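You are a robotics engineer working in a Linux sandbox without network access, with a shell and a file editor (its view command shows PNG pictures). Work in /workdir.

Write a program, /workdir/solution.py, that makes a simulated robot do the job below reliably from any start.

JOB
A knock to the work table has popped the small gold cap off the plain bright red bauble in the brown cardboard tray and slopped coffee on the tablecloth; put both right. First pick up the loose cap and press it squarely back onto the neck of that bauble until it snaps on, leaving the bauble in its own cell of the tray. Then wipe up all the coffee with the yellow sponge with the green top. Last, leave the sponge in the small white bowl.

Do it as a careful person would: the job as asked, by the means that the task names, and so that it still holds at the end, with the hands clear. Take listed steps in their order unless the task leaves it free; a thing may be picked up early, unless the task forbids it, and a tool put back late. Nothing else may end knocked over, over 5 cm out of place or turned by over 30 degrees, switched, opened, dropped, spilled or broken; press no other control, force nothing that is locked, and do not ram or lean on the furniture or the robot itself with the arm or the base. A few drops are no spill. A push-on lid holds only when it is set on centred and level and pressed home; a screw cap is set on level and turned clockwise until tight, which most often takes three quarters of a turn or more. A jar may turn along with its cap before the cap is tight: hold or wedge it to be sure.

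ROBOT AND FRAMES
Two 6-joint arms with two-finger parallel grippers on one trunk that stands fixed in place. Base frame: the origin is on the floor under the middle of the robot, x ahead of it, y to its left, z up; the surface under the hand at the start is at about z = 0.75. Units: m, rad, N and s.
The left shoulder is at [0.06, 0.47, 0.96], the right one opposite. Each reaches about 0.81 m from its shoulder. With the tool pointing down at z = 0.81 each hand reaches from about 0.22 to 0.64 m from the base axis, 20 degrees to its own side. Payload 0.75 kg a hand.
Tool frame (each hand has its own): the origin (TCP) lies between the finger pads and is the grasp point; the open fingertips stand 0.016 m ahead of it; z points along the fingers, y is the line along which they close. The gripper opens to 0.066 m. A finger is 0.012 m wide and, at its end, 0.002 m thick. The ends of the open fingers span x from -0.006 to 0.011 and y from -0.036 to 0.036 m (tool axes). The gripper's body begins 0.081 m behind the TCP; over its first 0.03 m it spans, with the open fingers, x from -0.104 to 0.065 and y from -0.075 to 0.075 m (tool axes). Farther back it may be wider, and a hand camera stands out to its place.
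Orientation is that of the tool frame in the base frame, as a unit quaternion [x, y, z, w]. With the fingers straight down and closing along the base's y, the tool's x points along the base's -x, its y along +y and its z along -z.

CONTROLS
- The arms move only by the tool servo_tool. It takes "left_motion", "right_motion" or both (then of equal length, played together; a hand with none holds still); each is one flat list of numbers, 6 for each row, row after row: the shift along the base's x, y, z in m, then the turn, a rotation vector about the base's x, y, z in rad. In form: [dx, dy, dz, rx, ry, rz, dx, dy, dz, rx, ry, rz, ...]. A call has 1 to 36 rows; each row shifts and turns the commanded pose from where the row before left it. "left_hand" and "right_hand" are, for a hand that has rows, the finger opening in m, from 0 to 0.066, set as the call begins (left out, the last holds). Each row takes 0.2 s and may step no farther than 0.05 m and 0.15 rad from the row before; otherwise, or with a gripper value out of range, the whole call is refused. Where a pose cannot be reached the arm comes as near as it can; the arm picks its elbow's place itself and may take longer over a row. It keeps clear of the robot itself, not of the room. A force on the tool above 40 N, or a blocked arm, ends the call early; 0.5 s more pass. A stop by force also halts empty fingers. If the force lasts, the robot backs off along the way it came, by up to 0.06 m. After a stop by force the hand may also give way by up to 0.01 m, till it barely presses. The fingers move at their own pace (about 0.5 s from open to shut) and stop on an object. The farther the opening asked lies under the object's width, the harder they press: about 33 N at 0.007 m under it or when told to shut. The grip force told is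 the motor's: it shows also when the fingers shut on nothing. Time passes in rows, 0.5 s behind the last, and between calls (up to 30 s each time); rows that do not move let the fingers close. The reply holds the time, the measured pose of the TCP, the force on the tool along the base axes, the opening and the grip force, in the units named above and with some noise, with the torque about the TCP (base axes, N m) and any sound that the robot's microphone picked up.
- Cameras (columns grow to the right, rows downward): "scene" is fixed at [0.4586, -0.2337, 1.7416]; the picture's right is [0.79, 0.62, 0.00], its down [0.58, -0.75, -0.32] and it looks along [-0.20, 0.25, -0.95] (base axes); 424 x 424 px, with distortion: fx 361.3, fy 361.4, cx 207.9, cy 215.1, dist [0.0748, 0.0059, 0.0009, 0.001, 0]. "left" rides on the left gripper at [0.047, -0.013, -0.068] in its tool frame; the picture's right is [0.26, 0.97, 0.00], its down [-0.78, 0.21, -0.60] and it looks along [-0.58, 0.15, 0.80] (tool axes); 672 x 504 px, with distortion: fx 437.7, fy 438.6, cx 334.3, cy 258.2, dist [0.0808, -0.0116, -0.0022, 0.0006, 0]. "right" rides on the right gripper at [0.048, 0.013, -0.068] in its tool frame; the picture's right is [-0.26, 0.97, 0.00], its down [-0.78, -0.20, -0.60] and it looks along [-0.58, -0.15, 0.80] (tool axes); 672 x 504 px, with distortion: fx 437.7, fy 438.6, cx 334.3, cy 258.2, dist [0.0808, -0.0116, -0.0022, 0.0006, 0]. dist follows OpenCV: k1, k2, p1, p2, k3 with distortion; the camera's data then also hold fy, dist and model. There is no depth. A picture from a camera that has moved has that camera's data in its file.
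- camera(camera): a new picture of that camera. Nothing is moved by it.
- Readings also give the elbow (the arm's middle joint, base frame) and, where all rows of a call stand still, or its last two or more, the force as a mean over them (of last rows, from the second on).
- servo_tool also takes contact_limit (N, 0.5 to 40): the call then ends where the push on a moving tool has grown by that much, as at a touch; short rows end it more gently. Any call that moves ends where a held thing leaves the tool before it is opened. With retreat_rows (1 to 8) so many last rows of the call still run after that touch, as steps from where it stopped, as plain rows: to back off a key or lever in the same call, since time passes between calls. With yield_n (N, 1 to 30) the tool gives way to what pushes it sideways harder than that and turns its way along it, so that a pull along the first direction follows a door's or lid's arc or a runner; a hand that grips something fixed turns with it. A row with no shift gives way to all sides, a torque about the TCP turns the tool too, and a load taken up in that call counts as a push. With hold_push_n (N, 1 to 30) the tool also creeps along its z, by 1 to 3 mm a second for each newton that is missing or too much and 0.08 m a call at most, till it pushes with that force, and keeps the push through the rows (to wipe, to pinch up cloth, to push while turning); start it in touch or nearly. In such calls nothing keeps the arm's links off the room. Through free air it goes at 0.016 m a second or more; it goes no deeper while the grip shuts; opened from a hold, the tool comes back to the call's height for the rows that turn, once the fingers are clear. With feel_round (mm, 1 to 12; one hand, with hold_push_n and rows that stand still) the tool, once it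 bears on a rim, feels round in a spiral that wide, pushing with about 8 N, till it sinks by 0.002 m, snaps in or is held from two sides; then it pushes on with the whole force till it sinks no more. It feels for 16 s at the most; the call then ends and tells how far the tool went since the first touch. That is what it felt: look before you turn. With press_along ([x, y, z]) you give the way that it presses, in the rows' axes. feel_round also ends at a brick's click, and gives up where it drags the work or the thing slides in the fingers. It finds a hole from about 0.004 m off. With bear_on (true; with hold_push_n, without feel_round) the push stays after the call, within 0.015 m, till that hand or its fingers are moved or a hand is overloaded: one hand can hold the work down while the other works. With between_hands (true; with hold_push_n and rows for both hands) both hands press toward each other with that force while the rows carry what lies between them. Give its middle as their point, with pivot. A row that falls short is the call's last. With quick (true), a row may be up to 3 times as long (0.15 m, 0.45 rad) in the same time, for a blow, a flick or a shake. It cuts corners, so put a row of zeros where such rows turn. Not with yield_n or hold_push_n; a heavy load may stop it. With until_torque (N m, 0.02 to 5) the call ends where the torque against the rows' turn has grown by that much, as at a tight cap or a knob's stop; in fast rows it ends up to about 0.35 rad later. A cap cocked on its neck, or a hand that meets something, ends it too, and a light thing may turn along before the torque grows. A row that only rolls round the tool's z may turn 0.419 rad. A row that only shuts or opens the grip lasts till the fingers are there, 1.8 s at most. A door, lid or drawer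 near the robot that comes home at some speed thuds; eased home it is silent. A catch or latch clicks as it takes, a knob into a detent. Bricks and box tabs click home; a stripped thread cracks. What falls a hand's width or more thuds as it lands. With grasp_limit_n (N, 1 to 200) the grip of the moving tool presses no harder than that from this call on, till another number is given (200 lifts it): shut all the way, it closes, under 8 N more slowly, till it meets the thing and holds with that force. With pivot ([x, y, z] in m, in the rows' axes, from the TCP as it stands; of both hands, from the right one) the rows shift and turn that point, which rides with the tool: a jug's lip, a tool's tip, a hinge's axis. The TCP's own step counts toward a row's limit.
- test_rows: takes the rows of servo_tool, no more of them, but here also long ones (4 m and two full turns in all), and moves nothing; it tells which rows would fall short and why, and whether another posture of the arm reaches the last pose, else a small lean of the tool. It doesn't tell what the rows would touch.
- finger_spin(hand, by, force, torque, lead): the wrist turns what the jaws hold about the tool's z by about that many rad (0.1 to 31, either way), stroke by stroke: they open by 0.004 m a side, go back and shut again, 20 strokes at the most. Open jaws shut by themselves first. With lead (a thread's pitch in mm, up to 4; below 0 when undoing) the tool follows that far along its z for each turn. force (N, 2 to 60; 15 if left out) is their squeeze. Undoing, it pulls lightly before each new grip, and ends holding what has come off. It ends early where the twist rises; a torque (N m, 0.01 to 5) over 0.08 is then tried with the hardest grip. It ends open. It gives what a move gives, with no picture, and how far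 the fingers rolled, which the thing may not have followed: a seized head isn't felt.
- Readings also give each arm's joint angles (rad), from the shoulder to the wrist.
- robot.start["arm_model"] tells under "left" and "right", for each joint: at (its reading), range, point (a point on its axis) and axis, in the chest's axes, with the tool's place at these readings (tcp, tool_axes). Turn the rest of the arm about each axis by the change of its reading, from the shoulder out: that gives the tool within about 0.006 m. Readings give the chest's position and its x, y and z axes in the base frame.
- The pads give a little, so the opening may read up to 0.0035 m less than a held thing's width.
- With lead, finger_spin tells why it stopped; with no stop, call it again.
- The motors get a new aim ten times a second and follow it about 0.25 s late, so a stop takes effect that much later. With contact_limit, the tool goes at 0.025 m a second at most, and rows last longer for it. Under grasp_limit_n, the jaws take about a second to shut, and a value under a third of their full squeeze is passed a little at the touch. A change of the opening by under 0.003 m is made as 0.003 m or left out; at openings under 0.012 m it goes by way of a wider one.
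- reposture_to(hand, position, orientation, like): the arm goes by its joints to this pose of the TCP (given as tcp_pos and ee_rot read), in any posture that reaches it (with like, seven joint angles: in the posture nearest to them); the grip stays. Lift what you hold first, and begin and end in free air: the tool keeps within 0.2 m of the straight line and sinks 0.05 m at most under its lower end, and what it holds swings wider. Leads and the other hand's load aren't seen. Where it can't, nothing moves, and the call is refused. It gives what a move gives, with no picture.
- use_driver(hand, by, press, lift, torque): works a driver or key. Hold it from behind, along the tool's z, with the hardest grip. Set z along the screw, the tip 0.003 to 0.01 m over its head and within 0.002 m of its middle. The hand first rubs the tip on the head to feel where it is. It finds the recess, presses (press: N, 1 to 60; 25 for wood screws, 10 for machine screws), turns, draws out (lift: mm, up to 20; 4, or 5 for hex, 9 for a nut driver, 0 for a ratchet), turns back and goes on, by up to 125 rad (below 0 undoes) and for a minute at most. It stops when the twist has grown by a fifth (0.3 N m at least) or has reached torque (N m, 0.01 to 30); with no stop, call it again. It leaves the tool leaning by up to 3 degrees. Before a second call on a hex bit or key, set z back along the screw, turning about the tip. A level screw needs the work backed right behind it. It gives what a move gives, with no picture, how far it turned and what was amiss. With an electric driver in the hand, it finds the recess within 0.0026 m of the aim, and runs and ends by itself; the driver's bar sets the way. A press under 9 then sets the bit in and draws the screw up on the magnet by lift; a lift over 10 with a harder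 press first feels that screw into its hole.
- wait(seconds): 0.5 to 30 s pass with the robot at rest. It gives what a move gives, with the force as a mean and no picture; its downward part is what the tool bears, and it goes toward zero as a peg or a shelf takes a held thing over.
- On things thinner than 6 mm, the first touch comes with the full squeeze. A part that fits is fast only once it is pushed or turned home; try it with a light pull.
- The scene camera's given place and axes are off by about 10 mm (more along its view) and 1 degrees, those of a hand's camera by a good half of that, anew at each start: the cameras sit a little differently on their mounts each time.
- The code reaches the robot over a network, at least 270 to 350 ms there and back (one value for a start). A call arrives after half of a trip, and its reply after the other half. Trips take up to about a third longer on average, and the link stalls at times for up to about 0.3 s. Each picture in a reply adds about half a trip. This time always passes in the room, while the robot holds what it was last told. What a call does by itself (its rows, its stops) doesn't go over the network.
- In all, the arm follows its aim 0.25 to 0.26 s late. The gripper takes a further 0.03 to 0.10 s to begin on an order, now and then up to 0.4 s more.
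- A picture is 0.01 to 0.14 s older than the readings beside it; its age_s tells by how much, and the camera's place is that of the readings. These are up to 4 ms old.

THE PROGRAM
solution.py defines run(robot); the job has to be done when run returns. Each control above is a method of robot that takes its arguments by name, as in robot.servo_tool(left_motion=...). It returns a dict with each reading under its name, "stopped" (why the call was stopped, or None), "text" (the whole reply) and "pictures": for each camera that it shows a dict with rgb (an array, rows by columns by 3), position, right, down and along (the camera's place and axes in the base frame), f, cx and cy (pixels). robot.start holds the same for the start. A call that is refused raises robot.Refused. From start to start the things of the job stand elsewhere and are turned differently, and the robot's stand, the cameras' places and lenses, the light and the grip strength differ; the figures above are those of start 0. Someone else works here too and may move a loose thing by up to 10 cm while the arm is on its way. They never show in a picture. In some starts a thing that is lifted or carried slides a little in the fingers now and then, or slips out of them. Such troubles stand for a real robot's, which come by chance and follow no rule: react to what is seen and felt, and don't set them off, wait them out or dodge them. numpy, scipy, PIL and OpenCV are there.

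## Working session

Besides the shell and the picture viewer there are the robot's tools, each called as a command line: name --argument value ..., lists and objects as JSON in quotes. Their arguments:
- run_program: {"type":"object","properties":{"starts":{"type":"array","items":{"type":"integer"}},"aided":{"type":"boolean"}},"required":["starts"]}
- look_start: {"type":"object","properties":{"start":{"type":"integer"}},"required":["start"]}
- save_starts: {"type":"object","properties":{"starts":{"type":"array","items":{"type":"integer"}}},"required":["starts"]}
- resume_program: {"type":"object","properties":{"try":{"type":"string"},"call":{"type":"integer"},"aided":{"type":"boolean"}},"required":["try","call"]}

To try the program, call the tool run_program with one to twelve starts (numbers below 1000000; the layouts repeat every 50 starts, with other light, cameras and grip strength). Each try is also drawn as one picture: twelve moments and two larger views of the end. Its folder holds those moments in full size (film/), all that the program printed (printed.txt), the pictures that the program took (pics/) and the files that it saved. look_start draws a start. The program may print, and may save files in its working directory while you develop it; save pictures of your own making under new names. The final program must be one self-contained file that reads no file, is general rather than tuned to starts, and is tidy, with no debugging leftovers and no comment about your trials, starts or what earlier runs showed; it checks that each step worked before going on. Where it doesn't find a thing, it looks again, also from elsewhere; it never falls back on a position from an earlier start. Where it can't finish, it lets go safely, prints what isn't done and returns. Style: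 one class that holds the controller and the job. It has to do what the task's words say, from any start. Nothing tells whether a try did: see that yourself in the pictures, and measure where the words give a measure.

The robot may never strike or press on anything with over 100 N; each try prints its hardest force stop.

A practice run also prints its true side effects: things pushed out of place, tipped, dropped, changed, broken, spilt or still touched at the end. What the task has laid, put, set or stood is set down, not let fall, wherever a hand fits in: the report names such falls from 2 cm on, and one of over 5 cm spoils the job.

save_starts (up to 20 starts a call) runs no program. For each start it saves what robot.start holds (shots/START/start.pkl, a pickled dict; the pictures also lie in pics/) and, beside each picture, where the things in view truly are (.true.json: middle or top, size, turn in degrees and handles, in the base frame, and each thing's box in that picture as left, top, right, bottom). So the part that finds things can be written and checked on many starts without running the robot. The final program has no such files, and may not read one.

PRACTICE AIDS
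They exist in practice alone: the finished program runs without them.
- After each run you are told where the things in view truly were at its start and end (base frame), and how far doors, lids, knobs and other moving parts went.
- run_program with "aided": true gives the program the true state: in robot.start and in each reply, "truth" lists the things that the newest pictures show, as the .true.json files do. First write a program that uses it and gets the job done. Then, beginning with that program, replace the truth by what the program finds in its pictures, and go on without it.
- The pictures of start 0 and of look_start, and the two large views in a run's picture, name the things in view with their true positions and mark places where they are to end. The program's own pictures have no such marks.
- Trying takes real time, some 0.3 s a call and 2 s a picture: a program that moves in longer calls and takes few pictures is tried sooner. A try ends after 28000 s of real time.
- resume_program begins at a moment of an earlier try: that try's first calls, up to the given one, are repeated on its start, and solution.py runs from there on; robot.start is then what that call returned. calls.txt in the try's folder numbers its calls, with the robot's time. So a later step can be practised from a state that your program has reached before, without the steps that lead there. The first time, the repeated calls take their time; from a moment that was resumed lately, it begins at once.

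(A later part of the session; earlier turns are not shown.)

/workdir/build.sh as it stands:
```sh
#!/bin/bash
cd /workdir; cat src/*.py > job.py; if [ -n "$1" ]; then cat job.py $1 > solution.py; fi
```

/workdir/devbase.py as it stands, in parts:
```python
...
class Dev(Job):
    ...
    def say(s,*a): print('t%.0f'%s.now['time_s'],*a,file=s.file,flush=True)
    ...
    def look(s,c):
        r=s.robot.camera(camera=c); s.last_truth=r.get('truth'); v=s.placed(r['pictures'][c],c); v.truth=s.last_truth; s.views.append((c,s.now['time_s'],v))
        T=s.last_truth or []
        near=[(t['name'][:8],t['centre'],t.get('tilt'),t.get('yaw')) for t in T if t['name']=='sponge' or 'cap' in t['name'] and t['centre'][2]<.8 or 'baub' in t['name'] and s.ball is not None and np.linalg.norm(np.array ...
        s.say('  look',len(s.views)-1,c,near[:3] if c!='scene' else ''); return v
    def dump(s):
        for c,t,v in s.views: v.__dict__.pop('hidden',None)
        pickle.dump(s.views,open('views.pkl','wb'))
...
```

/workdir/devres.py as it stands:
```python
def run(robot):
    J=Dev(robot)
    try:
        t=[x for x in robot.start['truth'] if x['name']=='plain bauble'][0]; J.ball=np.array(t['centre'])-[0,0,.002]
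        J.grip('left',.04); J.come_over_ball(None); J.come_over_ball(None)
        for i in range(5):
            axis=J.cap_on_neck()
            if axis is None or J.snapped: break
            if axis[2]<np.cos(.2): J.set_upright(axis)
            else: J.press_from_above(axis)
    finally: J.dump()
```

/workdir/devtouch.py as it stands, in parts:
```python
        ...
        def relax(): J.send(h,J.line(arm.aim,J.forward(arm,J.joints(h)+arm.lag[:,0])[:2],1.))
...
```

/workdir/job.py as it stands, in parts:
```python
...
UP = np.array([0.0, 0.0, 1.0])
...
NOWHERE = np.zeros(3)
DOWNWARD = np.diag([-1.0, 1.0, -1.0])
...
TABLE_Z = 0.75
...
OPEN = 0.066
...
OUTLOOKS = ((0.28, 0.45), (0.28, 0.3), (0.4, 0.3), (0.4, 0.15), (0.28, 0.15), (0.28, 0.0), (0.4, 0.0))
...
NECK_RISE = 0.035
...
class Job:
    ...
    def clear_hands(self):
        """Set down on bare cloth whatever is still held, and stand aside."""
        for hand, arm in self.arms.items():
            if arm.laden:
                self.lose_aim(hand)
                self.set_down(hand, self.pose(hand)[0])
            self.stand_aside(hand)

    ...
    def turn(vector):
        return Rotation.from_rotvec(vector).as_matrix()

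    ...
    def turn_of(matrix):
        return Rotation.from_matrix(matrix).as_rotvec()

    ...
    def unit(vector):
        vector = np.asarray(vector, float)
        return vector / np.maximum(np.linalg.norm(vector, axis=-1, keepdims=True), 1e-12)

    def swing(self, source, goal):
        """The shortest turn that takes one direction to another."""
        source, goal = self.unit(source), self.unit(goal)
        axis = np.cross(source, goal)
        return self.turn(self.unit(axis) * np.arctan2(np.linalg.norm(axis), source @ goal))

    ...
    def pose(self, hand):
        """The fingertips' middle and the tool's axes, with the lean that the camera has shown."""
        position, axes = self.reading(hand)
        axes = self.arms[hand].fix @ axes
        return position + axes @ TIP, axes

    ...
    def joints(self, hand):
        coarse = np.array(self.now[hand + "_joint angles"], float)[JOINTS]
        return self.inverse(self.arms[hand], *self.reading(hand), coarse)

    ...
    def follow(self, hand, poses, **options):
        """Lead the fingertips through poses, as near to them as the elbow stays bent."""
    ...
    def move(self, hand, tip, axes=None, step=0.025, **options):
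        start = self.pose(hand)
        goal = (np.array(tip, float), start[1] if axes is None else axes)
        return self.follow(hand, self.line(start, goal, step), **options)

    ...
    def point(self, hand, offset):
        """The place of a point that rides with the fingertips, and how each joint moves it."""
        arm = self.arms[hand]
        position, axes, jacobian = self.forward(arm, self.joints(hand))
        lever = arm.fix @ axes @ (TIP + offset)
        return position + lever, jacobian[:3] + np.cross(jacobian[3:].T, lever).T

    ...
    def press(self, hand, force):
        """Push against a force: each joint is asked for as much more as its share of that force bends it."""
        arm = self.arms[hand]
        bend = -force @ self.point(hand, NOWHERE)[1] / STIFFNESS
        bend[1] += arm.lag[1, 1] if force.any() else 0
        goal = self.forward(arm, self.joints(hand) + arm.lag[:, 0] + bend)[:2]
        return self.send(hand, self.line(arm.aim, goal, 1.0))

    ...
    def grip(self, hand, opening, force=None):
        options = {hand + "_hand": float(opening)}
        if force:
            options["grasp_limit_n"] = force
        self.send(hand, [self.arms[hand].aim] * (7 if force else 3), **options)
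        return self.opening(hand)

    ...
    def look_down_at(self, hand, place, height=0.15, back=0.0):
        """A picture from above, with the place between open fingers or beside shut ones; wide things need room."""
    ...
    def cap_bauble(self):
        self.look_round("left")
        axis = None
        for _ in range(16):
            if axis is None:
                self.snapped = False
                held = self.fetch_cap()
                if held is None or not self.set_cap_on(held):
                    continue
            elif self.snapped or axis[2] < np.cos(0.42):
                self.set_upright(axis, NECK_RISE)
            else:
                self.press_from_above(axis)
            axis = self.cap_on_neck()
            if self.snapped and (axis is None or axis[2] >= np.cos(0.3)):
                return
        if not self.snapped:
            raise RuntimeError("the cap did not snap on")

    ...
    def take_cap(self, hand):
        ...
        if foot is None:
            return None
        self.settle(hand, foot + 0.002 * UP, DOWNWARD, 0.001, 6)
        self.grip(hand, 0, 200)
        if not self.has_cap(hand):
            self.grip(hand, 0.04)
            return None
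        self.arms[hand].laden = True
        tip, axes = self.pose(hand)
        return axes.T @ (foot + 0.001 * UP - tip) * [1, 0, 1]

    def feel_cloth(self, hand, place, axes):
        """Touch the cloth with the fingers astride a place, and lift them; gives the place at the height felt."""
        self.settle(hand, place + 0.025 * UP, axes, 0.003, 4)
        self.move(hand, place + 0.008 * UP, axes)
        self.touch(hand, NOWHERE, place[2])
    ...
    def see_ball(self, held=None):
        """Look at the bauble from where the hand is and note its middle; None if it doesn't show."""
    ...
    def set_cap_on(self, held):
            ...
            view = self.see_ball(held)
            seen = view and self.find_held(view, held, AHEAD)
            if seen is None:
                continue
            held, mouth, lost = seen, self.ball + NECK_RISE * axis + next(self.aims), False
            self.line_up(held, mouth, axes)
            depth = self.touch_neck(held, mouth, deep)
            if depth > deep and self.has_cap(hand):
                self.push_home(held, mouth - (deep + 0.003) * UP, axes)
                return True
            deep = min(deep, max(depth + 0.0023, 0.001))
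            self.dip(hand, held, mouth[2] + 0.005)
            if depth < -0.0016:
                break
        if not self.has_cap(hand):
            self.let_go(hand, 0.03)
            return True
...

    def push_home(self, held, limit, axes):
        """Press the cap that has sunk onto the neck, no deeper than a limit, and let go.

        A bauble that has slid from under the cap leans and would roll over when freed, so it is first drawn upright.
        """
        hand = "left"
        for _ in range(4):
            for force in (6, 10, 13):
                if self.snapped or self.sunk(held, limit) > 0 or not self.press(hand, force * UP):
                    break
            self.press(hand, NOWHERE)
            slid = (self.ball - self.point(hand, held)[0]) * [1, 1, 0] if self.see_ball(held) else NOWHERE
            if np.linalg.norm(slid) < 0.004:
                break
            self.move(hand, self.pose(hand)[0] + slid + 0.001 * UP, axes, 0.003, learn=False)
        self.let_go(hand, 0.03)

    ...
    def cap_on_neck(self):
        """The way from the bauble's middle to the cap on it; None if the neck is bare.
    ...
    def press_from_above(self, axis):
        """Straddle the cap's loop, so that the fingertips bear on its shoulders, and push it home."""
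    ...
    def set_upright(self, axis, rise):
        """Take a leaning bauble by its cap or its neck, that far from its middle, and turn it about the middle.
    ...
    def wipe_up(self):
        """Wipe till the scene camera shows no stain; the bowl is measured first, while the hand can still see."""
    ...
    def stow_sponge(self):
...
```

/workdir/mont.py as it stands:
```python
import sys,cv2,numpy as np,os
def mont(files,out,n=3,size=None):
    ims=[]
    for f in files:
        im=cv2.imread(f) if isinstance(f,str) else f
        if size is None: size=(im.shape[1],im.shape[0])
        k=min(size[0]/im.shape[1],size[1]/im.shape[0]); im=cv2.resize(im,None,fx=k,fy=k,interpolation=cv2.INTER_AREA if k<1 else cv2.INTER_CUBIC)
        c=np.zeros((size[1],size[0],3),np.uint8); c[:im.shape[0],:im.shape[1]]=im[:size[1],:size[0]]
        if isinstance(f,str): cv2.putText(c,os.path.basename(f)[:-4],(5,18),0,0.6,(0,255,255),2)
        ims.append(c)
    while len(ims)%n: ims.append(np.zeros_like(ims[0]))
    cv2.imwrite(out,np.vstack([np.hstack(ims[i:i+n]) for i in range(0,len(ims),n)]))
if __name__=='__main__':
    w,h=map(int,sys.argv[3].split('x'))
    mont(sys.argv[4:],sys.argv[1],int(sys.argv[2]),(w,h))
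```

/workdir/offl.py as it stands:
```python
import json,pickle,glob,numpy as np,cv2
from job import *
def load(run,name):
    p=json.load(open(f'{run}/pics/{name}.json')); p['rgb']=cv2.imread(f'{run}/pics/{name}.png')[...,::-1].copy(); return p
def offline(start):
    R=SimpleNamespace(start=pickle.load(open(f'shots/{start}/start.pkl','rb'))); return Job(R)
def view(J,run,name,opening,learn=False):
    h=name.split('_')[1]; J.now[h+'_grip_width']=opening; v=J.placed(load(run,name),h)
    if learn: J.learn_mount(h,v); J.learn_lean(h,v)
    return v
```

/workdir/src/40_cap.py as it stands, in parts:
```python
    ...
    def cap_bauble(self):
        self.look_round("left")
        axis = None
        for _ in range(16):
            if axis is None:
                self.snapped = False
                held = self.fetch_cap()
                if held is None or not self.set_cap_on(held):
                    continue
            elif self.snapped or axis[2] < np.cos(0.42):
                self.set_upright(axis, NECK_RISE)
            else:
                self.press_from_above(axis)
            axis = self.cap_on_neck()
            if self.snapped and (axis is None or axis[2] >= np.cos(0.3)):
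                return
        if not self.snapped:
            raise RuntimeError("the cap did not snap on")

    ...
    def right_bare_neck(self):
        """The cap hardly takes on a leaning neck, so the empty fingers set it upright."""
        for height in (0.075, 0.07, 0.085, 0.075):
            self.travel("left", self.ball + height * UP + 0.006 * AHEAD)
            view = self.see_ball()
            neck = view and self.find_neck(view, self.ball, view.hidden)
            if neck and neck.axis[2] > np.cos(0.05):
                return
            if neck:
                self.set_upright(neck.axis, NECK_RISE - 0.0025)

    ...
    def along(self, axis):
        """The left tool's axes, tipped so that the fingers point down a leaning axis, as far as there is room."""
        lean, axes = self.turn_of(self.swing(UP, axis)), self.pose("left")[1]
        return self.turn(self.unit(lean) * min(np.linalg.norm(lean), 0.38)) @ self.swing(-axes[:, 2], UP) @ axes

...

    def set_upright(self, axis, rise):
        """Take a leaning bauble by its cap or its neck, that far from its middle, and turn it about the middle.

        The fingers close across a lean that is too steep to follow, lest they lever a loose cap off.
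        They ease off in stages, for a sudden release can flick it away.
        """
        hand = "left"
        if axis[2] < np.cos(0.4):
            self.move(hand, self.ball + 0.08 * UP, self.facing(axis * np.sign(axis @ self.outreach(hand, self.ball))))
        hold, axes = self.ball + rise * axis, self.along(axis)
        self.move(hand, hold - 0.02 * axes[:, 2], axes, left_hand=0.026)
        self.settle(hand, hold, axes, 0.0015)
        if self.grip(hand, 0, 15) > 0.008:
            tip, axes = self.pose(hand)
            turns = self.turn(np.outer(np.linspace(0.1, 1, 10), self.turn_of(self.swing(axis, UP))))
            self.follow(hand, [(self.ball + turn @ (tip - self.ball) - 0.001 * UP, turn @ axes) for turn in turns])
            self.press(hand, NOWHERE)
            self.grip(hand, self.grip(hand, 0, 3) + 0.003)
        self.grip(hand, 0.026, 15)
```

```bash
cd /workdir; ./build.sh; cat > mk397.py <<'E'
exec(open('t_slid.py').read().split('held=np')[0])
L=lambda x:'np.array(%r)'%np.asarray(x).tolist()
open('dev397.py','w').write(f'''
def restore(J):
    A=J.arms['left']; A.given_mount=({L(A.given_mount[0])},{L(A.given_mount[1])}); A.mount=({L(A.mount[0])},{L(A.mount[1])}); A.fix={L(A.fix)}
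    A.mount_views=[None]*3; J.ball=np.array([.3724,.3278,.7847])
''')
E
python3 mk397.py; cat > dev397a.py <<'E'
import traceback
def run(robot):
    robot.start['pictures']={}
    J=Dev(robot)
    try: restore(J); drive(J,robot)
    except Exception as e: J.say('CRASH',traceback.format_exc()); print('CRASH',repr(e))
    finally: J.dump()
def truth(J,tag):
    J.look('left'); print(tag,J.snapped,[(t['name'][-3:],t['centre'],t['tilt']) for t in J.last_truth if 'baub' in t['name'] and np.linalg.norm(np.array(t['centre'][:2])-J.ball[:2])<.04])
def finish(J):
    for i in range(5):
        axis=J.cap_on_neck(); truth(J,'axis %s'%(None if axis is None else np.round(np.degrees(np.arccos(axis[2])))))
        if axis is None or J.snapped and axis[2]>=np.cos(.3): break
        if J.snapped or axis[2]<np.cos(.42): J.set_upright(axis,NECK_RISE); truth(J,' righted')
        else: J.press_from_above(axis); truth(J,' pressed')
E
cat > dev397b.py <<'E'
def drive(J,robot):
    J.push_home(np.array([-.0005,0,.001]),J.ball+(NECK_RISE-.0055)*UP,DOWNWARD); truth(J,'let go'); finish(J)
E
cat > dev397c.py <<'E'
def drive(J,robot): finish(J)
E
cat devbase.py dev397.py dev397a.py dev397b.py > dev.py; ./build.sh dev.py
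```

```text
ball [371.2 327.5 785.5]
```

resume_program --try "099_start397" --call 59 --aided true

```text
start 397: the program ran to its end; ended at 211 s after 43 calls; force stops 0; side effects: sponge was laid on the spill, not wiped over it; picture: runs/111_start397/film.png
truly, at the start (base frame, m): plain bauble middle [0.374, 0.328, 0.786], turned -90.0 degrees; sponge middle [0.384, -0.337, 0.766]; weighing bowl middle [0.393, -0.198, 0.774], turned 140.0 degrees; bauble cap middle [0.374, 0.184, 0.823], turned -90.0 degrees; bauble cap middle [0.374, 0.112, 0.823], turned -90.0 degrees; bauble cap middle [0.374, 0.256, 0.823], turned -90.0 degrees; bauble cap middle [0.446, 0.184, 0.823], turned -90.0 degrees; plain bauble middle [0.374, 0.184, 0.786], turned -90.0 degrees; plain bauble middle [0.374, 0.112, 0.786], turned -90.0 degrees; bauble cap middle [0.446, 0.256, 0.823], turned -90.0 degrees; plain bauble middle [0.374, 0.256, 0.786], turned -90.0 degrees; plain bauble middle [0.446, 0.184, 0.786], turned -90.0 degrees; bauble cap middle [0.29, 0.07, 0.759], turned -90.0 degrees; plain bauble middle [0.446, 0.256, 0.786], turned -90.0 degrees; bauble tray middle [0.41, 0.22, 0.764], turned -90.0 degrees; bauble cap middle [0.446, 0.328, 0.823], turned -90.0 degrees
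truly, at the end (base frame, m): plain bauble middle [0.396, 0.332, 0.786], turned -104.0 degrees; sponge middle [0.384, -0.337, 0.766]; weighing bowl middle [0.393, -0.198, 0.774], turned 140.0 degrees; bauble cap middle [0.388, 0.336, 0.822], turned -101.0 degrees; bauble cap middle [0.392, 0.256, 0.823], turned -92.0 degrees; bauble cap middle [0.466, 0.325, 0.823], turned -92.0 degrees; plain bauble middle [0.392, 0.256, 0.786], turned -92.0 degrees; plain bauble middle [0.467, 0.325, 0.786], turned -92.0 degrees; bauble cap middle [0.464, 0.253, 0.823], turned -92.0 degrees; plain bauble middle [0.464, 0.253, 0.786], turned -92.0 degrees; bauble cap middle [0.389, 0.184, 0.823], turned -92.0 degrees; bauble tray middle [0.427, 0.218, 0.764], turned -92.0 degrees; plain bauble middle [0.39, 0.184, 0.786], turned -92.0 degrees; bauble cap middle [0.461, 0.181, 0.823], turned -92.0 degrees; plain bauble middle [0.461, 0.181, 0.786], turned -92.0 degrees; clear acrylic blank middle [0.545, 0.285, 0.751], turned -90.0 degrees
let go True [('ble', [0.402, 0.331, 0.786], 14), ('cap', [0.394, 0.333, 0.822], 14)]
axis 39.0 True [('ble', [0.389, 0.332, 0.786], 38), ('cap', [0.367, 0.336, 0.815], 38)]
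 righted True [('ble', [0.396, 0.332, 0.786], 13), ('cap', [0.388, 0.336, 0.822], 13)]
axis 15.0 True [('ble', [0.396, 0.332, 0.786], 13), ('cap', [0.388, 0.336, 0.822], 13)]
```

```bash
cd /workdir; cut -c1-170 runs/111_start397/log.txt | grep -v "press True" | head -40; cat devbase.py dev397.py dev397a.py dev397c.py > dev.py; ./build.sh dev.py
```

```text
t128 > push_home ([-0.5  0.   1. ] [372.4 327.8 814.2] .)
t128 > press (left [   0.    0. 6000.])
t130    . l [369.8 328.1 813.8] F [-3.5  0.2 18.9] w 14.4 g 32 q [ 24  15 119   1  49  24]  
t130 > press (left [0. 0. 0.])
t131    . l [369.4 327.8 813.5] F [-11.2   4.9  12.4] w 14.4 g 33 q [ 24  15 119   1  49  24]  
t131   look 0 left [('plain ba', [0.38, 0.329, 0.786], 16, -100.0), ('sponge', [0.384, -0.337, 0.766], None, None), ('bauble c', [0.369, 0.327, 0.822], 15, -96.0)]
t131 see_ball True [379.6 328.1 783.4] off [  9.8   0.3 -29.1]
t135    . l [375.3 327.  812.8] F [-5.  -2.4 14.2] w 14.4 g 33 q [ 24  15 119   1  47  23] heard: snap 
t135 !! heard: snap
t135 > press (left [0. 0. 0.])
t136    . l [375.3 327.4 812.9] F [-14.6   4.8  10.4] w 14.4 g 33 q [ 24  15 119   1  47  23]  
t136   look 1 left [('plain ba', [0.385, 0.328, 0.786], 15, -100.0), ('sponge', [0.384, -0.337, 0.766], None, None), ('bauble c', [0.375, 0.327, 0.822], 15, -98.0)]
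t136 see_ball True [383.9 328.1 783.8] off [  8.1   0.7 -28.1]
t140    . l [380.3 326.8 812.7] F [-11.2   2.7  12.6] w 14.4 g 33 q [ 23  15 118   1  47  23]  
t140 > press (left [0. 0. 0.])
t141    . l [380.6 326.8 812.8] F [-4.9  2.4 14. ] w 14.4 g 33 q [ 23  15 118   1  47  23]  
t141   look 2 left [('plain ba', [0.39, 0.328, 0.786], 15, -101.0), ('sponge', [0.384, -0.337, 0.766], None, None), ('bauble c', [0.38, 0.326, 0.822], 15, -98.0)]
t141 see_ball True [388.9 327.7 783.8] off [  7.8   0.9 -28. ]
t145    . l [386.7 325.5 812.7] F [-0.5 -1.6 15.3] w 14.4 g 34 q [ 23  16 117   1  47  23]  
t145 > press (left [0. 0. 0.])
t146    . l [386.7 325.6 812.8] F [-13.1   5.8   9.6] w 14.4 g 33 q [ 23  16 117   1  47  23]  
t146   look 3 left [('plain ba', [0.396, 0.327, 0.786], 15, -101.0), ('sponge', [0.384, -0.337, 0.766], None, None), ('bauble c', [0.387, 0.325, 0.822], 15, -98.0)]
t146 see_ball True [395.2 326.7 783.8] off [  8.    1.1 -28. ]
t150    . l [393.1 325.2 812.8] F [-0.7 -2.5 14.4] w 14.4 g 33 q [ 23  17 115   1  48  22]  
t151    . l [394.8 326.4 811.8] F [-5.9  1.6  5.4] w 29.6 g 0 q [ 23  17 115   1  47  22]  
t151   look 4 left [('plain ba', [0.402, 0.331, 0.786], 14, -102.0), ('sponge', [0.384, -0.337, 0.766], None, None), ('bauble c', [0.394, 0.333, 0.822], 14, -98.0)]
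t154    . l [392.6 328.6 852.8] F [ 7.3 -2.8 -1.2] w 29.6 g 0 q [ 23  13 112   1  56  22]  
t160    . l [393.4 327.5 871.6] F [ 1.  -1.6 -1.4] w 29.6 g 0 q [ 24   9 113   0  58 -67]  
t160   look 5 left [('plain ba', [0.389, 0.332, 0.786], 38, -101.0), ('sponge', [0.384, -0.337, 0.766], None, None), ('bauble c', [0.367, 0.336, 0.815], 38, -99.0)]
t160 find_vertical {up=[ 38.1  28.4 998.9] doubt=0.009006}
t163    . l [396.4 326.8 855.8] F [-6.9  4.2 -4.3] w 29.6 g 0 q [ 22  12 112   3  56 -69]  
t163   look 6 left [('plain ba', [0.389, 0.332, 0.786], 38, -101.0), ('sponge', [0.384, -0.337, 0.766], None, None), ('bauble c', [0.367, 0.336, 0.815], 38, -99.0)]
t163 see_ball True [393.5 332.8 785.3] 
t168    . l [367.  338.3 855.5] F [-2.3  0.8 -4.5] w 29.6 g 0 q [ 25  -4 137  -3  26 -62]  
t168   look 7 left [('plain ba', [0.389, 0.332, 0.786], 38, -101.0), ('sponge', [0.384, -0.337, 0.766], None, None), ('bauble c', [0.367, 0.336, 0.815], 38, -99.0)]
t168 see_ball True [393.6 334.6 785.4] 
t168 cap_on_neck [-609.4  133.4  781.6]
t168   look 8 left [('plain ba', [0.389, 0.332, 0.786], 38, -101.0), ('sponge', [0.384, -0.337, 0.766], None, None), ('bauble c', [0.367, 0.336, 0.815], 38, -99.0)]
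t168 > set_upright ([-609.4  133.4  781.6] 0.035)
t175    . l [393.3 333.5 865.5] F [ 3.7 -1.  -0.4] w 29.6 g 0 q [ 20  11 112   4  59   5]  
```

resume_program --try "099_start397" --call 63 --aided true

```text
start 397: the program ran to its end; ended at 243 s after 55 calls; force stops 0; side effects: sponge was laid on the spill, not wiped over it; picture: runs/112_start397/film.png
truly, at the start (base frame, m): plain bauble middle [0.374, 0.328, 0.786], turned -90.0 degrees; sponge middle [0.384, -0.337, 0.766]; weighing bowl middle [0.393, -0.198, 0.774], turned 140.0 degrees; bauble cap middle [0.374, 0.184, 0.823], turned -90.0 degrees; bauble cap middle [0.374, 0.112, 0.823], turned -90.0 degrees; bauble cap middle [0.374, 0.256, 0.823], turned -90.0 degrees; bauble cap middle [0.446, 0.184, 0.823], turned -90.0 degrees; plain bauble middle [0.374, 0.184, 0.786], turned -90.0 degrees; plain bauble middle [0.374, 0.112, 0.786], turned -90.0 degrees; bauble cap middle [0.446, 0.256, 0.823], turned -90.0 degrees; plain bauble middle [0.374, 0.256, 0.786], turned -90.0 degrees; plain bauble middle [0.446, 0.184, 0.786], turned -90.0 degrees; bauble cap middle [0.29, 0.07, 0.759], turned -90.0 degrees; plain bauble middle [0.446, 0.256, 0.786], turned -90.0 degrees; bauble tray middle [0.41, 0.22, 0.764], turned -90.0 degrees; bauble cap middle [0.446, 0.328, 0.823], turned -90.0 degrees
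truly, at the end (base frame, m): plain bauble middle [0.377, 0.331, 0.786], turned -98.0 degrees; sponge middle [0.384, -0.337, 0.766]; weighing bowl middle [0.393, -0.198, 0.774], turned 140.0 degrees; bauble cap middle [0.368, 0.331, 0.822], turned -92.0 degrees; bauble cap middle [0.375, 0.256, 0.823], turned -90.0 degrees; bauble cap middle [0.447, 0.328, 0.823], turned -90.0 degrees; plain bauble middle [0.375, 0.256, 0.786], turned -90.0 degrees; plain bauble middle [0.447, 0.328, 0.786], turned -90.0 degrees; plain bauble middle [0.447, 0.256, 0.786], turned -90.0 degrees; bauble cap middle [0.375, 0.184, 0.823], turned -90.0 degrees; bauble tray middle [0.411, 0.22, 0.764], turned -90.0 degrees; plain bauble middle [0.375, 0.184, 0.786], turned -90.0 degrees; bauble cap middle [0.447, 0.184, 0.823], turned -90.0 degrees; plain bauble middle [0.447, 0.184, 0.786], turned -90.0 degrees; bauble cap middle [0.374, 0.112, 0.823], turned -90.0 degrees; clear acrylic blank middle [0.545, 0.285, 0.751], turned -90.0 degrees
axis 38.0 False [('ble', [0.368, 0.327, 0.786], 38), ('cap', [0.345, 0.324, 0.816], 38)]
 righted False [('ble', [0.376, 0.331, 0.786], 13), ('cap', [0.366, 0.33, 0.823], 13)]
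axis 15.0 False [('ble', [0.376, 0.331, 0.786], 13), ('cap', [0.366, 0.33, 0.823], 13)]
 pressed True [('ble', [0.377, 0.331, 0.786], 13), ('cap', [0.368, 0.331, 0.822], 13)]
axis 14.0 True [('ble', [0.377, 0.331, 0.786], 13), ('cap', [0.368, 0.331, 0.822], 13)]
```

```bash
cd /workdir; python3 - <<'E'
def sub(f,a,b):
    s=open(f).read(); assert s.count(a)==1,(f,a,s.count(a)); open(f,'w').write(s.replace(a,b))
f='src/40_cap.py'
sub(f,'''                self.push_home(held, mouth - (deep + 0.003) * UP, axes)''','''                self.push_home(held, mouth - (deep + 0.003) * UP)''')
sub(f,'''    def push_home(self, held, limit, axes):''','''    def push_home(self, held, limit):''')
sub(f,'''so it is first drawn upright.
        """
        hand = "left"
        for _ in range(4):''','''so it is first turned up.
        """
        hand = "left"
        for _ in range(3):''')
sub(f,'''            slid = (self.ball - self.point(hand, held)[0]) * [1, 1, 0] if self.see_ball(held) else NOWHERE
            if np.linalg.norm(slid) < 0.004:
                break
            self.move(hand, self.pose(hand)[0] + slid + 0.001 * UP, axes, 0.003, learn=False)
''','''            axis = self.unit(self.point(hand, held)[0] - self.ball) if self.see_ball(held) else UP
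            if axis[2] > np.cos(0.16):
                break
            self.turn_up(axis)
''')
sub(f,'''            tip, axes = self.pose(hand)
            turns = self.turn(np.outer(np.linspace(0.1, 1, 10), self.turn_of(self.swing(axis, UP))))
            self.follow(hand, [(self.ball + turn @ (tip - self.ball) - 0.001 * UP, turn @ axes) for turn in turns])
            self.press(hand, NOWHERE)
            self.grip(hand, self.grip(hand, 0, 3) + 0.003)
        self.grip(hand, 0.026, 15)
''','''            self.turn_up(axis)
            self.grip(hand, self.grip(hand, 0, 3) + 0.003)
        self.grip(hand, 0.026, 15)

    def turn_up(self, axis):
        """Turn the left hand about the bauble's middle till a leaning axis points up, and relax."""
        tip, axes = self.pose("left")
        turns = self.turn(np.outer(np.linspace(0.1, 1, 10), self.turn_of(self.swing(axis, UP))))
        self.follow("left", [(self.ball + turn @ (tip - self.ball) - 0.001 * UP, turn @ axes) for turn in turns])
        self.press("left", NOWHERE)
''')
sub(f,'''(axis is None or axis[2] >= np.cos(0.3))''','''(axis is None or axis[2] >= np.cos(0.18))''')
sub('dev397b.py',',DOWNWARD)',')')
sub('dev397a.py','np.cos(.3)','np.cos(.18)')
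E
cat devbase.py dev397.py dev397a.py dev397b.py > dev.py; ./build.sh dev.py; awk 'length>120' job.py
```

```text
(no output)
```

resume_program --try "099_start397" --call 62 --aided true

```text
start 397: the program ran to its end; ended at 161 s after 18 calls; force stops 0; side effects: sponge was laid on the spill, not wiped over it; picture: runs/113_start397/film.png
truly, at the start (base frame, m): plain bauble middle [0.374, 0.328, 0.786], turned -90.0 degrees; sponge middle [0.384, -0.337, 0.766]; weighing bowl middle [0.393, -0.198, 0.774], turned 140.0 degrees; bauble cap middle [0.374, 0.184, 0.823], turned -90.0 degrees; bauble cap middle [0.374, 0.112, 0.823], turned -90.0 degrees; bauble cap middle [0.374, 0.256, 0.823], turned -90.0 degrees; bauble cap middle [0.446, 0.184, 0.823], turned -90.0 degrees; plain bauble middle [0.374, 0.184, 0.786], turned -90.0 degrees; plain bauble middle [0.374, 0.112, 0.786], turned -90.0 degrees; bauble cap middle [0.446, 0.256, 0.823], turned -90.0 degrees; plain bauble middle [0.374, 0.256, 0.786], turned -90.0 degrees; plain bauble middle [0.446, 0.184, 0.786], turned -90.0 degrees; bauble cap middle [0.29, 0.07, 0.759], turned -90.0 degrees; plain bauble middle [0.446, 0.256, 0.786], turned -90.0 degrees; bauble tray middle [0.41, 0.22, 0.764], turned -90.0 degrees; bauble cap middle [0.446, 0.328, 0.823], turned -90.0 degrees
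truly, at the end (base frame, m): plain bauble middle [0.383, 0.328, 0.786], turned -99.0 degrees; sponge middle [0.384, -0.337, 0.766]; weighing bowl middle [0.393, -0.198, 0.774], turned 140.0 degrees; bauble cap middle [0.383, 0.326, 0.823], turned -97.0 degrees; bauble cap middle [0.448, 0.328, 0.823], turned -90.0 degrees; bauble cap middle [0.375, 0.256, 0.823], turned -90.0 degrees; bauble cap middle [0.447, 0.256, 0.823], turned -90.0 degrees; plain bauble middle [0.448, 0.328, 0.786], turned -90.0 degrees; plain bauble middle [0.375, 0.256, 0.786], turned -90.0 degrees; plain bauble middle [0.447, 0.256, 0.786], turned -90.0 degrees; bauble cap middle [0.375, 0.184, 0.823], turned -90.0 degrees; bauble tray middle [0.411, 0.22, 0.764], turned -90.0 degrees; bauble cap middle [0.447, 0.184, 0.823], turned -90.0 degrees; plain bauble middle [0.375, 0.184, 0.786], turned -90.0 degrees; plain bauble middle [0.447, 0.184, 0.786], turned -90.0 degrees; clear acrylic blank middle [0.545, 0.285, 0.751], turned -90.0 degrees
let go True [('ble', [0.383, 0.328, 0.786], 3), ('cap', [0.383, 0.326, 0.823], 3)]
axis 3.0 True [('ble', [0.383, 0.328, 0.786], 3), ('cap', [0.383, 0.326, 0.823], 3)]
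```

```bash
cd /workdir; cut -c1-150 runs/113_start397/log.txt | grep -v "press True" | head -32; cat devbase.py dev397.py dev397a.py dev397c.py > dev.py; ./build.sh dev.py
```

```text
t132 > push_home ([-0.5  0.   1. ] [372.4 327.8 814.2])
t132 > press (left [0. 0. 0.])
t134    . l [371.8 328.  815. ] F [-4.4  2.4  1.4] w 14.4 g 32 q [ 24  14 118   1  49  24]  
t134   look 0 left [('plain ba', [0.381, 0.329, 0.786], 14, -100.0), ('sponge', [0.384, -0.337, 0.766], None, None), ('bauble c', [0.372, 0.328, 0.823
t134 see_ball True [380.7 328.3 784. ] off [  8.4   0.2 -30. ]
t139    . l [380.7 327.  817.3] F [-3.3  1.6  4. ] w 14.4 g 33 q [ 20  24 104   7  68  17]  
t139 > press (left [0. 0. 0.])
t141    . l [380.8 327.  817.3] F [-3.3  1.5  3.1] w 14.4 g 33 q [ 20  24 104   7  68  17]  
t141 > press (left [   0.    0. 6000.])
t142    . l [381.5 326.8 816.6] F [-3.   1.4 15.2] w 14.4 g 33 q [ 20  25 104   6  68  17]  
t142 > press (left [    0.     0. 10000.])
t143    . l [381.8 326.2 814.8] F [-6.1  3.2 19.4] w 14.8 g 33 q [ 20  25 104   6  67  17] heard: snap 
t143 !! heard: snap
t143 > press (left [0. 0. 0.])
t144    . l [381.9 325.9 814.8] F [-3.4  0.2  4.9] w 14.4 g 33 q [ 20  25 104   6  67  17]  
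t144   look 1 left [('plain ba', [0.383, 0.328, 0.786], 4, -99.0), ('sponge', [0.384, -0.337, 0.766], None, None), ('bauble c', [0.384, 0.326, 0.823],
t144 see_ball True [382.1 326.9 784.4] off [  0.    1.  -29.3]
t147    . l [382.3 326.  815. ] F [-2.7  0.5  3.3] w 29.6 g 0 q [ 20  25 104   6  67  17]  
t147   look 2 left [('plain ba', [0.383, 0.328, 0.786], 3, -99.0), ('sponge', [0.384, -0.337, 0.766], None, None), ('bauble c', [0.383, 0.326, 0.823],
t151    . l [383.1 327.1 859.4] F [ 1.5 -1.7 -4.8] w 29.6 g 0 q [ 24  10 115   0  55  24]  
t156    . l [380.  326.8 873.7] F [ 0.3 -0.4 -2.7] w 29.6 g 0 q [ 24   8 114   2  59 -67]  
t156   look 3 left [('plain ba', [0.383, 0.328, 0.786], 3, -99.0), ('sponge', [0.384, -0.337, 0.766], None, None), ('bauble c', [0.383, 0.326, 0.823],
t156 find_vertical {up=[ 23.3  14.4 999.6] doubt=0.005062}
t159    . l [387.  325.1 859.6] F [-10.3   3.1  -3.5] w 29.6 g 0 q [ 23  10 115   2  55 -69]  
t159   look 4 left [('plain ba', [0.383, 0.328, 0.786], 3, -99.0), ('sponge', [0.384, -0.337, 0.766], None, None), ('bauble c', [0.383, 0.326, 0.823],
t159 see_ball True [384.  328.6 785.8] 
t159 cap_on_neck [-12.  -46.  998.9]
t159   look 5 left [('plain ba', [0.383, 0.328, 0.786], 3, -99.0), ('sponge', [0.384, -0.337, 0.766], None, None), ('bauble c', [0.383, 0.326, 0.823],
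```

resume_program --try "099_start397" --call 63 --aided true

```text
start 397: the program ran to its end; ended at 291 s after 81 calls; force stops 0; side effects: sponge was laid on the spill, not wiped over it; picture: runs/114_start397/film.png
truly, at the start (base frame, m): plain bauble middle [0.374, 0.328, 0.786], turned -90.0 degrees; sponge middle [0.384, -0.337, 0.766]; weighing bowl middle [0.393, -0.198, 0.774], turned 140.0 degrees; bauble cap middle [0.374, 0.184, 0.823], turned -90.0 degrees; bauble cap middle [0.374, 0.112, 0.823], turned -90.0 degrees; bauble cap middle [0.374, 0.256, 0.823], turned -90.0 degrees; bauble cap middle [0.446, 0.184, 0.823], turned -90.0 degrees; plain bauble middle [0.374, 0.184, 0.786], turned -90.0 degrees; plain bauble middle [0.374, 0.112, 0.786], turned -90.0 degrees; bauble cap middle [0.446, 0.256, 0.823], turned -90.0 degrees; plain bauble middle [0.374, 0.256, 0.786], turned -90.0 degrees; plain bauble middle [0.446, 0.184, 0.786], turned -90.0 degrees; bauble cap middle [0.29, 0.07, 0.759], turned -90.0 degrees; plain bauble middle [0.446, 0.256, 0.786], turned -90.0 degrees; bauble tray middle [0.41, 0.22, 0.764], turned -90.0 degrees; bauble cap middle [0.446, 0.328, 0.823], turned -90.0 degrees
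truly, at the end (base frame, m): plain bauble middle [0.383, 0.331, 0.786], turned -89.0 degrees; sponge middle [0.384, -0.337, 0.766]; weighing bowl middle [0.393, -0.198, 0.774], turned 140.0 degrees; bauble cap middle [0.383, 0.33, 0.823], turned -87.0 degrees; bauble cap middle [0.448, 0.328, 0.823], turned -90.0 degrees; bauble cap middle [0.375, 0.256, 0.823], turned -90.0 degrees; plain bauble middle [0.448, 0.328, 0.786], turned -90.0 degrees; bauble cap middle [0.447, 0.256, 0.823], turned -90.0 degrees; plain bauble middle [0.376, 0.256, 0.786], turned -90.0 degrees; plain bauble middle [0.448, 0.256, 0.786], turned -90.0 degrees; bauble cap middle [0.375, 0.184, 0.823], turned -90.0 degrees; bauble tray middle [0.411, 0.22, 0.764], turned -90.0 degrees; bauble cap middle [0.447, 0.184, 0.823], turned -90.0 degrees; plain bauble middle [0.375, 0.184, 0.786], turned -90.0 degrees; plain bauble middle [0.447, 0.184, 0.786], turned -90.0 degrees; clear acrylic blank middle [0.545, 0.285, 0.751], turned -90.0 degrees
axis 38.0 False [('ble', [0.368, 0.327, 0.786], 38), ('cap', [0.345, 0.324, 0.816], 38)]
 righted False [('ble', [0.38, 0.329, 0.786], 18), ('cap', [0.368, 0.328, 0.823], 18)]
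axis 19.0 False [('ble', [0.38, 0.329, 0.786], 18), ('cap', [0.368, 0.328, 0.823], 18)]
 pressed True [('ble', [0.38, 0.33, 0.786], 20), ('cap', [0.368, 0.33, 0.821], 20)]
axis 21.0 True [('ble', [0.38, 0.33, 0.786], 20), ('cap', [0.368, 0.33, 0.821], 20)]
 righted True [('ble', [0.382, 0.33, 0.786], 20), ('cap', [0.37, 0.329, 0.821], 20)]
axis 20.0 True [('ble', [0.382, 0.33, 0.786], 20), ('cap', [0.37, 0.329, 0.821], 20)]
 righted True [('ble', [0.383, 0.331, 0.786], 2), ('cap', [0.383, 0.33, 0.823], 2)]
axis 2.0 True [('ble', [0.383, 0.331, 0.786], 2), ('cap', [0.383, 0.33, 0.823], 2)]
```

```bash
cd /workdir; grep -n "> set_upright" runs/114_start397/log.txt | cut -c1-100; awk '/> set_upright/{n++} n>=2' runs/114_start397/log.txt | grep -v "press" | cut -c1-175 | head -48
```

```text
13:t150 > set_upright ([-620.8  -42.6  782.8] 0.035)
77:t233 > set_upright ([-357.9   -5.9  933.7] 0.035)
98:t261 > set_upright ([-341.     5.9  940. ] 0.035)
t233 > set_upright ([-357.9   -5.9  933.7] 0.035)
t237    . l [361.7 331.1 837.3] F [ 0.4 -0.7 -4.7] w 26.5 g 0 q [ 30   0 137 -18  26 -45]  
t239    . l [368.8 331.5 817.8] F [ 0.6 -1.  -3.4] w 26.5 g 0 q [ 30   5 136 -21  22 -42]  
t241    . l [371.8 332.  820.8] F [-0.1  3.  -2.4] w 26.5 g 0 q [ 30   4 136 -23  22 -41]  
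t243    . l [369.8 331.8 819. ] F [ 0.2  0.7 -1.6] w 26.5 g 0 q [ 30   5 136 -23  22 -41]  
t245    . l [369.8 331.8 819.2] F [ 1.  -1.4  0.1] w 1.2 g 11 q [ 30   5 136 -22  22 -42] stopped in row 4 (left hand): the held thing left the tool; the commanded pose is now
t245 !! stopped in row 4 (left hand): the held thing left the tool; the commanded pose is now the measured one
t248    . l [369.6 331.4 819.1] F [ 0.3 -1.1 -0.5] w 26.1 g 0 q [ 30   5 136 -22  22 -42]  
t248   look 14 left [('plain ba', [0.382, 0.33, 0.786], 20, -89.0), ('sponge', [0.384, -0.337, 0.766], None, None), ('bauble c', [0.37, 0.329, 0.821], 20, -87.0)]
t251    . l [381.8 333.4 862.2] F [-0.9  0.7 -2.7] w 26.1 g 0 q [ 22   9 115   3  56 -71]  
t253    . l [382.7 333.4 874.8] F [ 5.8 -1.4 -0.2] w 26.1 g 0 q [ 22   8 115   3  58 -69]  
t253   look 15 left [('plain ba', [0.382, 0.33, 0.786], 20, -89.0), ('sponge', [0.384, -0.337, 0.766], None, None), ('bauble c', [0.37, 0.329, 0.821], 20, -87.0)]
t253 find_vertical {up=[ -7.2 -19.6 999.8] doubt=0.00543}
t256    . l [381.9 332.1 857.7] F [-1.1 -0.5 -1.3] w 26.1 g 0 q [ 23   9 116   1  55 -68]  
t256   look 16 left [('plain ba', [0.382, 0.33, 0.786], 20, -89.0), ('sponge', [0.384, -0.337, 0.766], None, None), ('bauble c', [0.37, 0.329, 0.821], 20, -87.0)]
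t256 see_ball True [383.1 329.5 785.5] 
t261    . l [358.9 331.9 857.9] F [ 4.6 -3.1 -1.1] w 26.1 g 0 q [ 30  -3 134 -12  32 -51]  
t261   look 17 left [('plain ba', [0.382, 0.33, 0.786], 20, -89.0), ('sponge', [0.384, -0.337, 0.766], None, None), ('bauble c', [0.37, 0.329, 0.821], 20, -87.0)]
t261 see_ball True [383.4 331.4 785.2] 
t261 cap_on_neck [-341.     5.9  940. ]
t261   look 18 left [('plain ba', [0.382, 0.33, 0.786], 20, -89.0), ('sponge', [0.384, -0.337, 0.766], None, None), ('bauble c', [0.37, 0.329, 0.821], 20, -87.0)]
t261 > set_upright ([-341.     5.9  940. ] 0.035)
t265    . l [365.3 331.8 834.9] F [ 4.6 -2.5 -1. ] w 26.1 g 0 q [ 30   1 136 -20  27 -43]  
t267    . l [371.3 331.2 817.5] F [-0.6 -0.3 -4. ] w 26.1 g 0 q [ 30   5 136 -22  23 -42]  
t270    . l [371.6 332.1 817.7] F [1.5 0.6 0.8] w 14.0 g 13 q [ 30   5 136 -22  23 -41]  
t274    . l [382.7 330.8 820. ] F [ 4.8 -0.9 -1.7] w 14.0 g 12 q [ 23  14 118   2  48 -69]  
t275    . l [382.4 330.6 820. ] F [ 5.4 -0.1 -0.9] w 14.0 g 12 q [ 23  14 118   2  48 -68]  
t277    . l [382.2 330.3 820. ] F [ 5.5 -3.  -0.9] w 14.4 g 5 q [ 23  14 118   2  48 -68]  
t279    . l [382.2 330.  820. ] F [ 2.6 -1.9 -0.7] w 17.5 g 0 q [ 23  14 118   2  48 -68]  
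t281    . l [382.6 330.4 820.1] F [ 2.6 -0.5 -2. ] w 26.5 g 0 q [ 23  14 118   2  48 -68]  
t281   look 19 left [('plain ba', [0.383, 0.331, 0.786], 2, -89.0), ('sponge', [0.384, -0.337, 0.766], None, None), ('bauble c', [0.383, 0.33, 0.823], 2, -87.0)]
t284    . l [383.3 332.1 866. ] F [-0.6 -0.7 -1.3] w 26.5 g 0 q [ 23   9 115   1  57 -68]  
t286    . l [382.7 331.8 874.9] F [-7.6  3.3 -3.8] w 26.5 g 0 q [ 23   8 115   1  58 -68]  
t286   look 20 left [('plain ba', [0.383, 0.331, 0.786], 2, -89.0), ('sponge', [0.384, -0.337, 0.766], None, None), ('bauble c', [0.383, 0.33, 0.823], 2, -87.0)]
t286 find_vertical {up=[ 16.1  16.4 999.7] doubt=0.006645}
t289    . l [383.5 329.9 855.1] F [-5.1  3.1 -2.9] w 26.5 g 0 q [ 23  10 115   3  55 -69]  
t289   look 21 left [('plain ba', [0.383, 0.331, 0.786], 2, -89.0), ('sponge', [0.384, -0.337, 0.766], None, None), ('bauble c', [0.383, 0.33, 0.823], 2, -87.0)]
t289 see_ball True [385.5 332.3 785.8] 
t289 cap_on_neck [-28.  -12.  999.5]
t289   look 22 left [('plain ba', [0.383, 0.331, 0.786], 2, -89.0), ('sponge', [0.384, -0.337, 0.766], None, None), ('bauble c', [0.383, 0.33, 0.823], 2, -87.0)]
```

```bash
cd /workdir; python3 - <<'E'
def sub(f,a,b):
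    s=open(f).read(); assert s.count(a)>=1,(f,a,s.count(a)); open(f,'w').write(s.replace(a,b))
f='src/40_cap.py'
sub(f,'self.set_upright(axis, NECK_RISE)','self.set_upright(axis)')
sub(f,'self.set_upright(neck.axis, NECK_RISE - 0.0025)','self.set_upright(neck.axis)')
sub(f,'def set_upright(self, axis, rise):','def set_upright(self, axis):')
sub(f,'by its cap or its neck, that far from its middle, and turn it about the middle.','by its cap or its neck, and turn it about its middle.')
sub(f,'hold, axes = self.ball + rise * axis, self.along(axis)','hold, axes = self.ball + (NECK_RISE - 0.0025) * axis, self.along(axis)')
sub('dev397a.py','set_upright(axis,NECK_RISE)','set_upright(axis)')
E
sed -n 75,140p src/30_close.py
```

```text
            angle = middle + np.linspace(-span, span, 36)
            arcs.append((image, radius * np.c_[np.cos(angle), np.sin(angle), 0 * angle], floor))

        def rim(leans, spokes):
            turns = self.turn(np.cross(UP, np.c_[leans, np.zeros(len(leans))]))
            return self.pixels(view, ball + (spokes + NECK_RISE * UP) @ turns.transpose(0, 2, 1))

        leans = (np.indices((51, 51)).reshape(2, -1).T - 25) * 0.015
        score = np.zeros(len(leans))
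        for image, spokes, floor in arcs:
            inner, outer = rim(leans, 0.88 * spokes), rim(leans, 1.12 * spokes)
            rise = np.log((self.sample(image, outer) + floor) / (self.sample(image, inner) + floor))
            score += np.sum(np.clip(rise, -0.3, 0.6) * self.sample(free, outer), axis=1)
        lean = leans[score.argmax()]
        for reach in (2.0, 1.5):
            found = []
            for image, spokes, floor in arcs:
                outline = rim([lean], spokes)[0]
                normals = self.unit(rim([lean], 1.1 * spokes)[0] - outline)
                spots, steep = self.seek_edges(image, outline, normals, reach)
                keep = (steep > 0.15 * floor) & (self.sample(free, spots) == 1) & self.in_picture(view, spots, 2)
                found.append((spokes[keep], spots[keep], normals[keep]))
            if min(len(part[0]) for part in found) < 10:
                return None
            spokes, spots, normals = (np.vstack(part) for part in zip(*found))
            fit = least_squares(lambda x: np.sum((rim([x], spokes)[0] - spots) * normals, axis=1), lean,
                                loss="soft_l1", f_scale=0.3, x_scale=0.02)
            lean = fit.x
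        share = np.sum(np.abs(fit.fun) < 0.7) / 72
        return SimpleNamespace(axis=self.turn(np.cross(UP, [*lean, 0])) @ UP, share=share) if share > 0.3 else None

    def find_crown(self, view, ball, hidden):
        """The way from the bauble's middle to a cap that sits on it: a gold disc with no gold around it."""
        red, green, blue = self.colours(view, 1.0)
        gold = np.clip((green - blue) / (red + 0.08), 0.05, 0.3) * (green > 0.55 * red) * ~hidden
        disc = np.vstack([self.ring(NOWHERE, UP, radius, 24) for radius in (0.003, 0.006, 0.0078, 0.0086)])
        rings = [disc, np.vstack([self.ring(NOWHERE, UP, radius, 36) for radius in (0.0100, 0.0108)])]
        lean = np.zeros(2)
        for step in (0.04, 0.006):
            leans = lean + (np.indices((33, 33)).reshape(2, -1).T - 16) * step
            turns = self.turn(np.cross(UP, np.c_[leans, np.zeros(len(leans))]))
            places = [ball + (points + CROWN_RISE * UP) @ turns.swapaxes(1, 2) for points in rings]
            inner, outer = (self.sample(gold, self.pixels(view, points)) for points in places)
            score = inner.mean(1) - outer.mean(1)
            lean = leans[score.argmax()]
        return SimpleNamespace(axis=turns[score.argmax()] @ UP) if score.max() > 0.12 else None

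    def gold_blobs(self, view, least):
        red, green, blue = self.colours(view)
        gold = ((red + green) / 2 - blue > 0.27 * red + 0.03) & (green > 0.62 * red) & (green < 1.08 * red)
        return self.blobs(gold, least, 5)

    def blob_as_ball(self, view, blob, radius):
        """The middle of a roundish thing of a known radius, and how round it looks."""
        hull = cv2.convexHull(blob.astype(np.float32))[:, 0]
        rays = self.rays(view, hull)
        facing = self.swing(UP, rays.mean(0))
        flat = rays @ facing
        flat = (flat[:, :2] / flat[:, 2:] * 1000).astype(np.float32)
        moments = cv2.moments(flat)
        area = max(moments["m00"], 1e-6)
        ray = self.unit(facing @ [moments["m10"] / area, moments["m01"] / area, 1000])
        sides = cv2.minAreaRect(flat)[1]
        return view.eye + ray * radius * 1000 / np.sqrt(area / np.pi), min(sides) / max(max(sides), 1e-6)

    def find_cap(self, view, guess, leeway):
```

```bash
cd /workdir; cat devbase.py dev397.py dev397a.py dev397c.py > dev.py; ./build.sh dev.py; awk 'length>120' job.py
```

```text
(no output)
```

resume_program --try "099_start397" --call 63 --aided true

```text
start 397: the program ran to its end; ended at 375 s after 120 calls; force stops 0; side effects: sponge was laid on the spill, not wiped over it; picture: runs/115_start397/film.png
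truly, at the start (base frame, m): plain bauble middle [0.374, 0.328, 0.786], turned -90.0 degrees; sponge middle [0.384, -0.337, 0.766]; weighing bowl middle [0.393, -0.198, 0.774], turned 140.0 degrees; bauble cap middle [0.374, 0.184, 0.823], turned -90.0 degrees; bauble cap middle [0.374, 0.112, 0.823], turned -90.0 degrees; bauble cap middle [0.374, 0.256, 0.823], turned -90.0 degrees; bauble cap middle [0.446, 0.184, 0.823], turned -90.0 degrees; plain bauble middle [0.374, 0.184, 0.786], turned -90.0 degrees; plain bauble middle [0.374, 0.112, 0.786], turned -90.0 degrees; bauble cap middle [0.446, 0.256, 0.823], turned -90.0 degrees; plain bauble middle [0.374, 0.256, 0.786], turned -90.0 degrees; plain bauble middle [0.446, 0.184, 0.786], turned -90.0 degrees; bauble cap middle [0.29, 0.07, 0.759], turned -90.0 degrees; plain bauble middle [0.446, 0.256, 0.786], turned -90.0 degrees; bauble tray middle [0.41, 0.22, 0.764], turned -90.0 degrees; bauble cap middle [0.446, 0.328, 0.823], turned -90.0 degrees
truly, at the end (base frame, m): plain bauble middle [0.383, 0.333, 0.786], turned -99.0 degrees; sponge middle [0.384, -0.337, 0.766]; weighing bowl middle [0.393, -0.198, 0.774], turned 140.0 degrees; bauble cap middle [0.381, 0.336, 0.824], turned -106.0 degrees; bauble cap middle [0.448, 0.327, 0.823], turned -90.0 degrees; plain bauble middle [0.448, 0.327, 0.786], turned -90.0 degrees; bauble cap middle [0.376, 0.256, 0.823], turned -90.0 degrees; plain bauble middle [0.376, 0.256, 0.786], turned -90.0 degrees; bauble cap middle [0.448, 0.255, 0.823], turned -90.0 degrees; plain bauble middle [0.448, 0.255, 0.786], turned -90.0 degrees; bauble tray middle [0.411, 0.22, 0.764], turned -90.0 degrees; bauble cap middle [0.375, 0.184, 0.823], turned -90.0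 degrees; plain bauble middle [0.375, 0.184, 0.786], turned -90.0 degrees; bauble cap middle [0.447, 0.183, 0.823], turned -90.0 degrees; plain bauble middle [0.447, 0.183, 0.786], turned -90.0 degrees; clear acrylic blank middle [0.545, 0.285, 0.751], turned -90.0 degrees
axis 38.0 False [('ble', [0.368, 0.327, 0.786], 38), ('cap', [0.345, 0.324, 0.816], 38)]
 righted False [('ble', [0.38, 0.331, 0.786], 18), ('cap', [0.368, 0.331, 0.823], 18)]
axis 19.0 False [('ble', [0.38, 0.331, 0.786], 18), ('cap', [0.368, 0.331, 0.823], 18)]
 pressed False [('ble', [0.38, 0.331, 0.786], 19), ('cap', [0.367, 0.331, 0.822], 19)]
axis 22.0 False [('ble', [0.38, 0.331, 0.786], 19), ('cap', [0.367, 0.331, 0.822], 19)]
 pressed False [('ble', [0.38, 0.332, 0.786], 20), ('cap', [0.366, 0.334, 0.822], 20)]
axis 22.0 False [('ble', [0.38, 0.332, 0.786], 20), ('cap', [0.366, 0.334, 0.822], 20)]
 pressed False [('ble', [0.38, 0.332, 0.786], 22), ('cap', [0.365, 0.333, 0.822], 22)]
axis 25.0 False [('ble', [0.38, 0.332, 0.786], 22), ('cap', [0.365, 0.333, 0.822], 22)]
 righted False [('ble', [0.383, 0.333, 0.786], 6), ('cap', [0.381, 0.336, 0.824], 6)]
```

```bash
cd /workdir; cat > dev397d.py <<'E'
def drive(J,robot):
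    J.move('left',J.pose('left')[0]+.01*UP)
    for x,y in OUTLOOKS[-3:]:
        J.look_down_at('left',np.array([x,y,TABLE_Z]),.22); J.grip('left',OPEN); print('elbow %.2f'%J.joints('left')[2],J.now['left_force'])
    J.wipe_up(); J.stow_sponge(); J.clear_hands(); print('done')
E
cat devbase.py dev397.py dev397a.py dev397d.py > dev.py; ./build.sh dev.py
```

```text
(no output)
```

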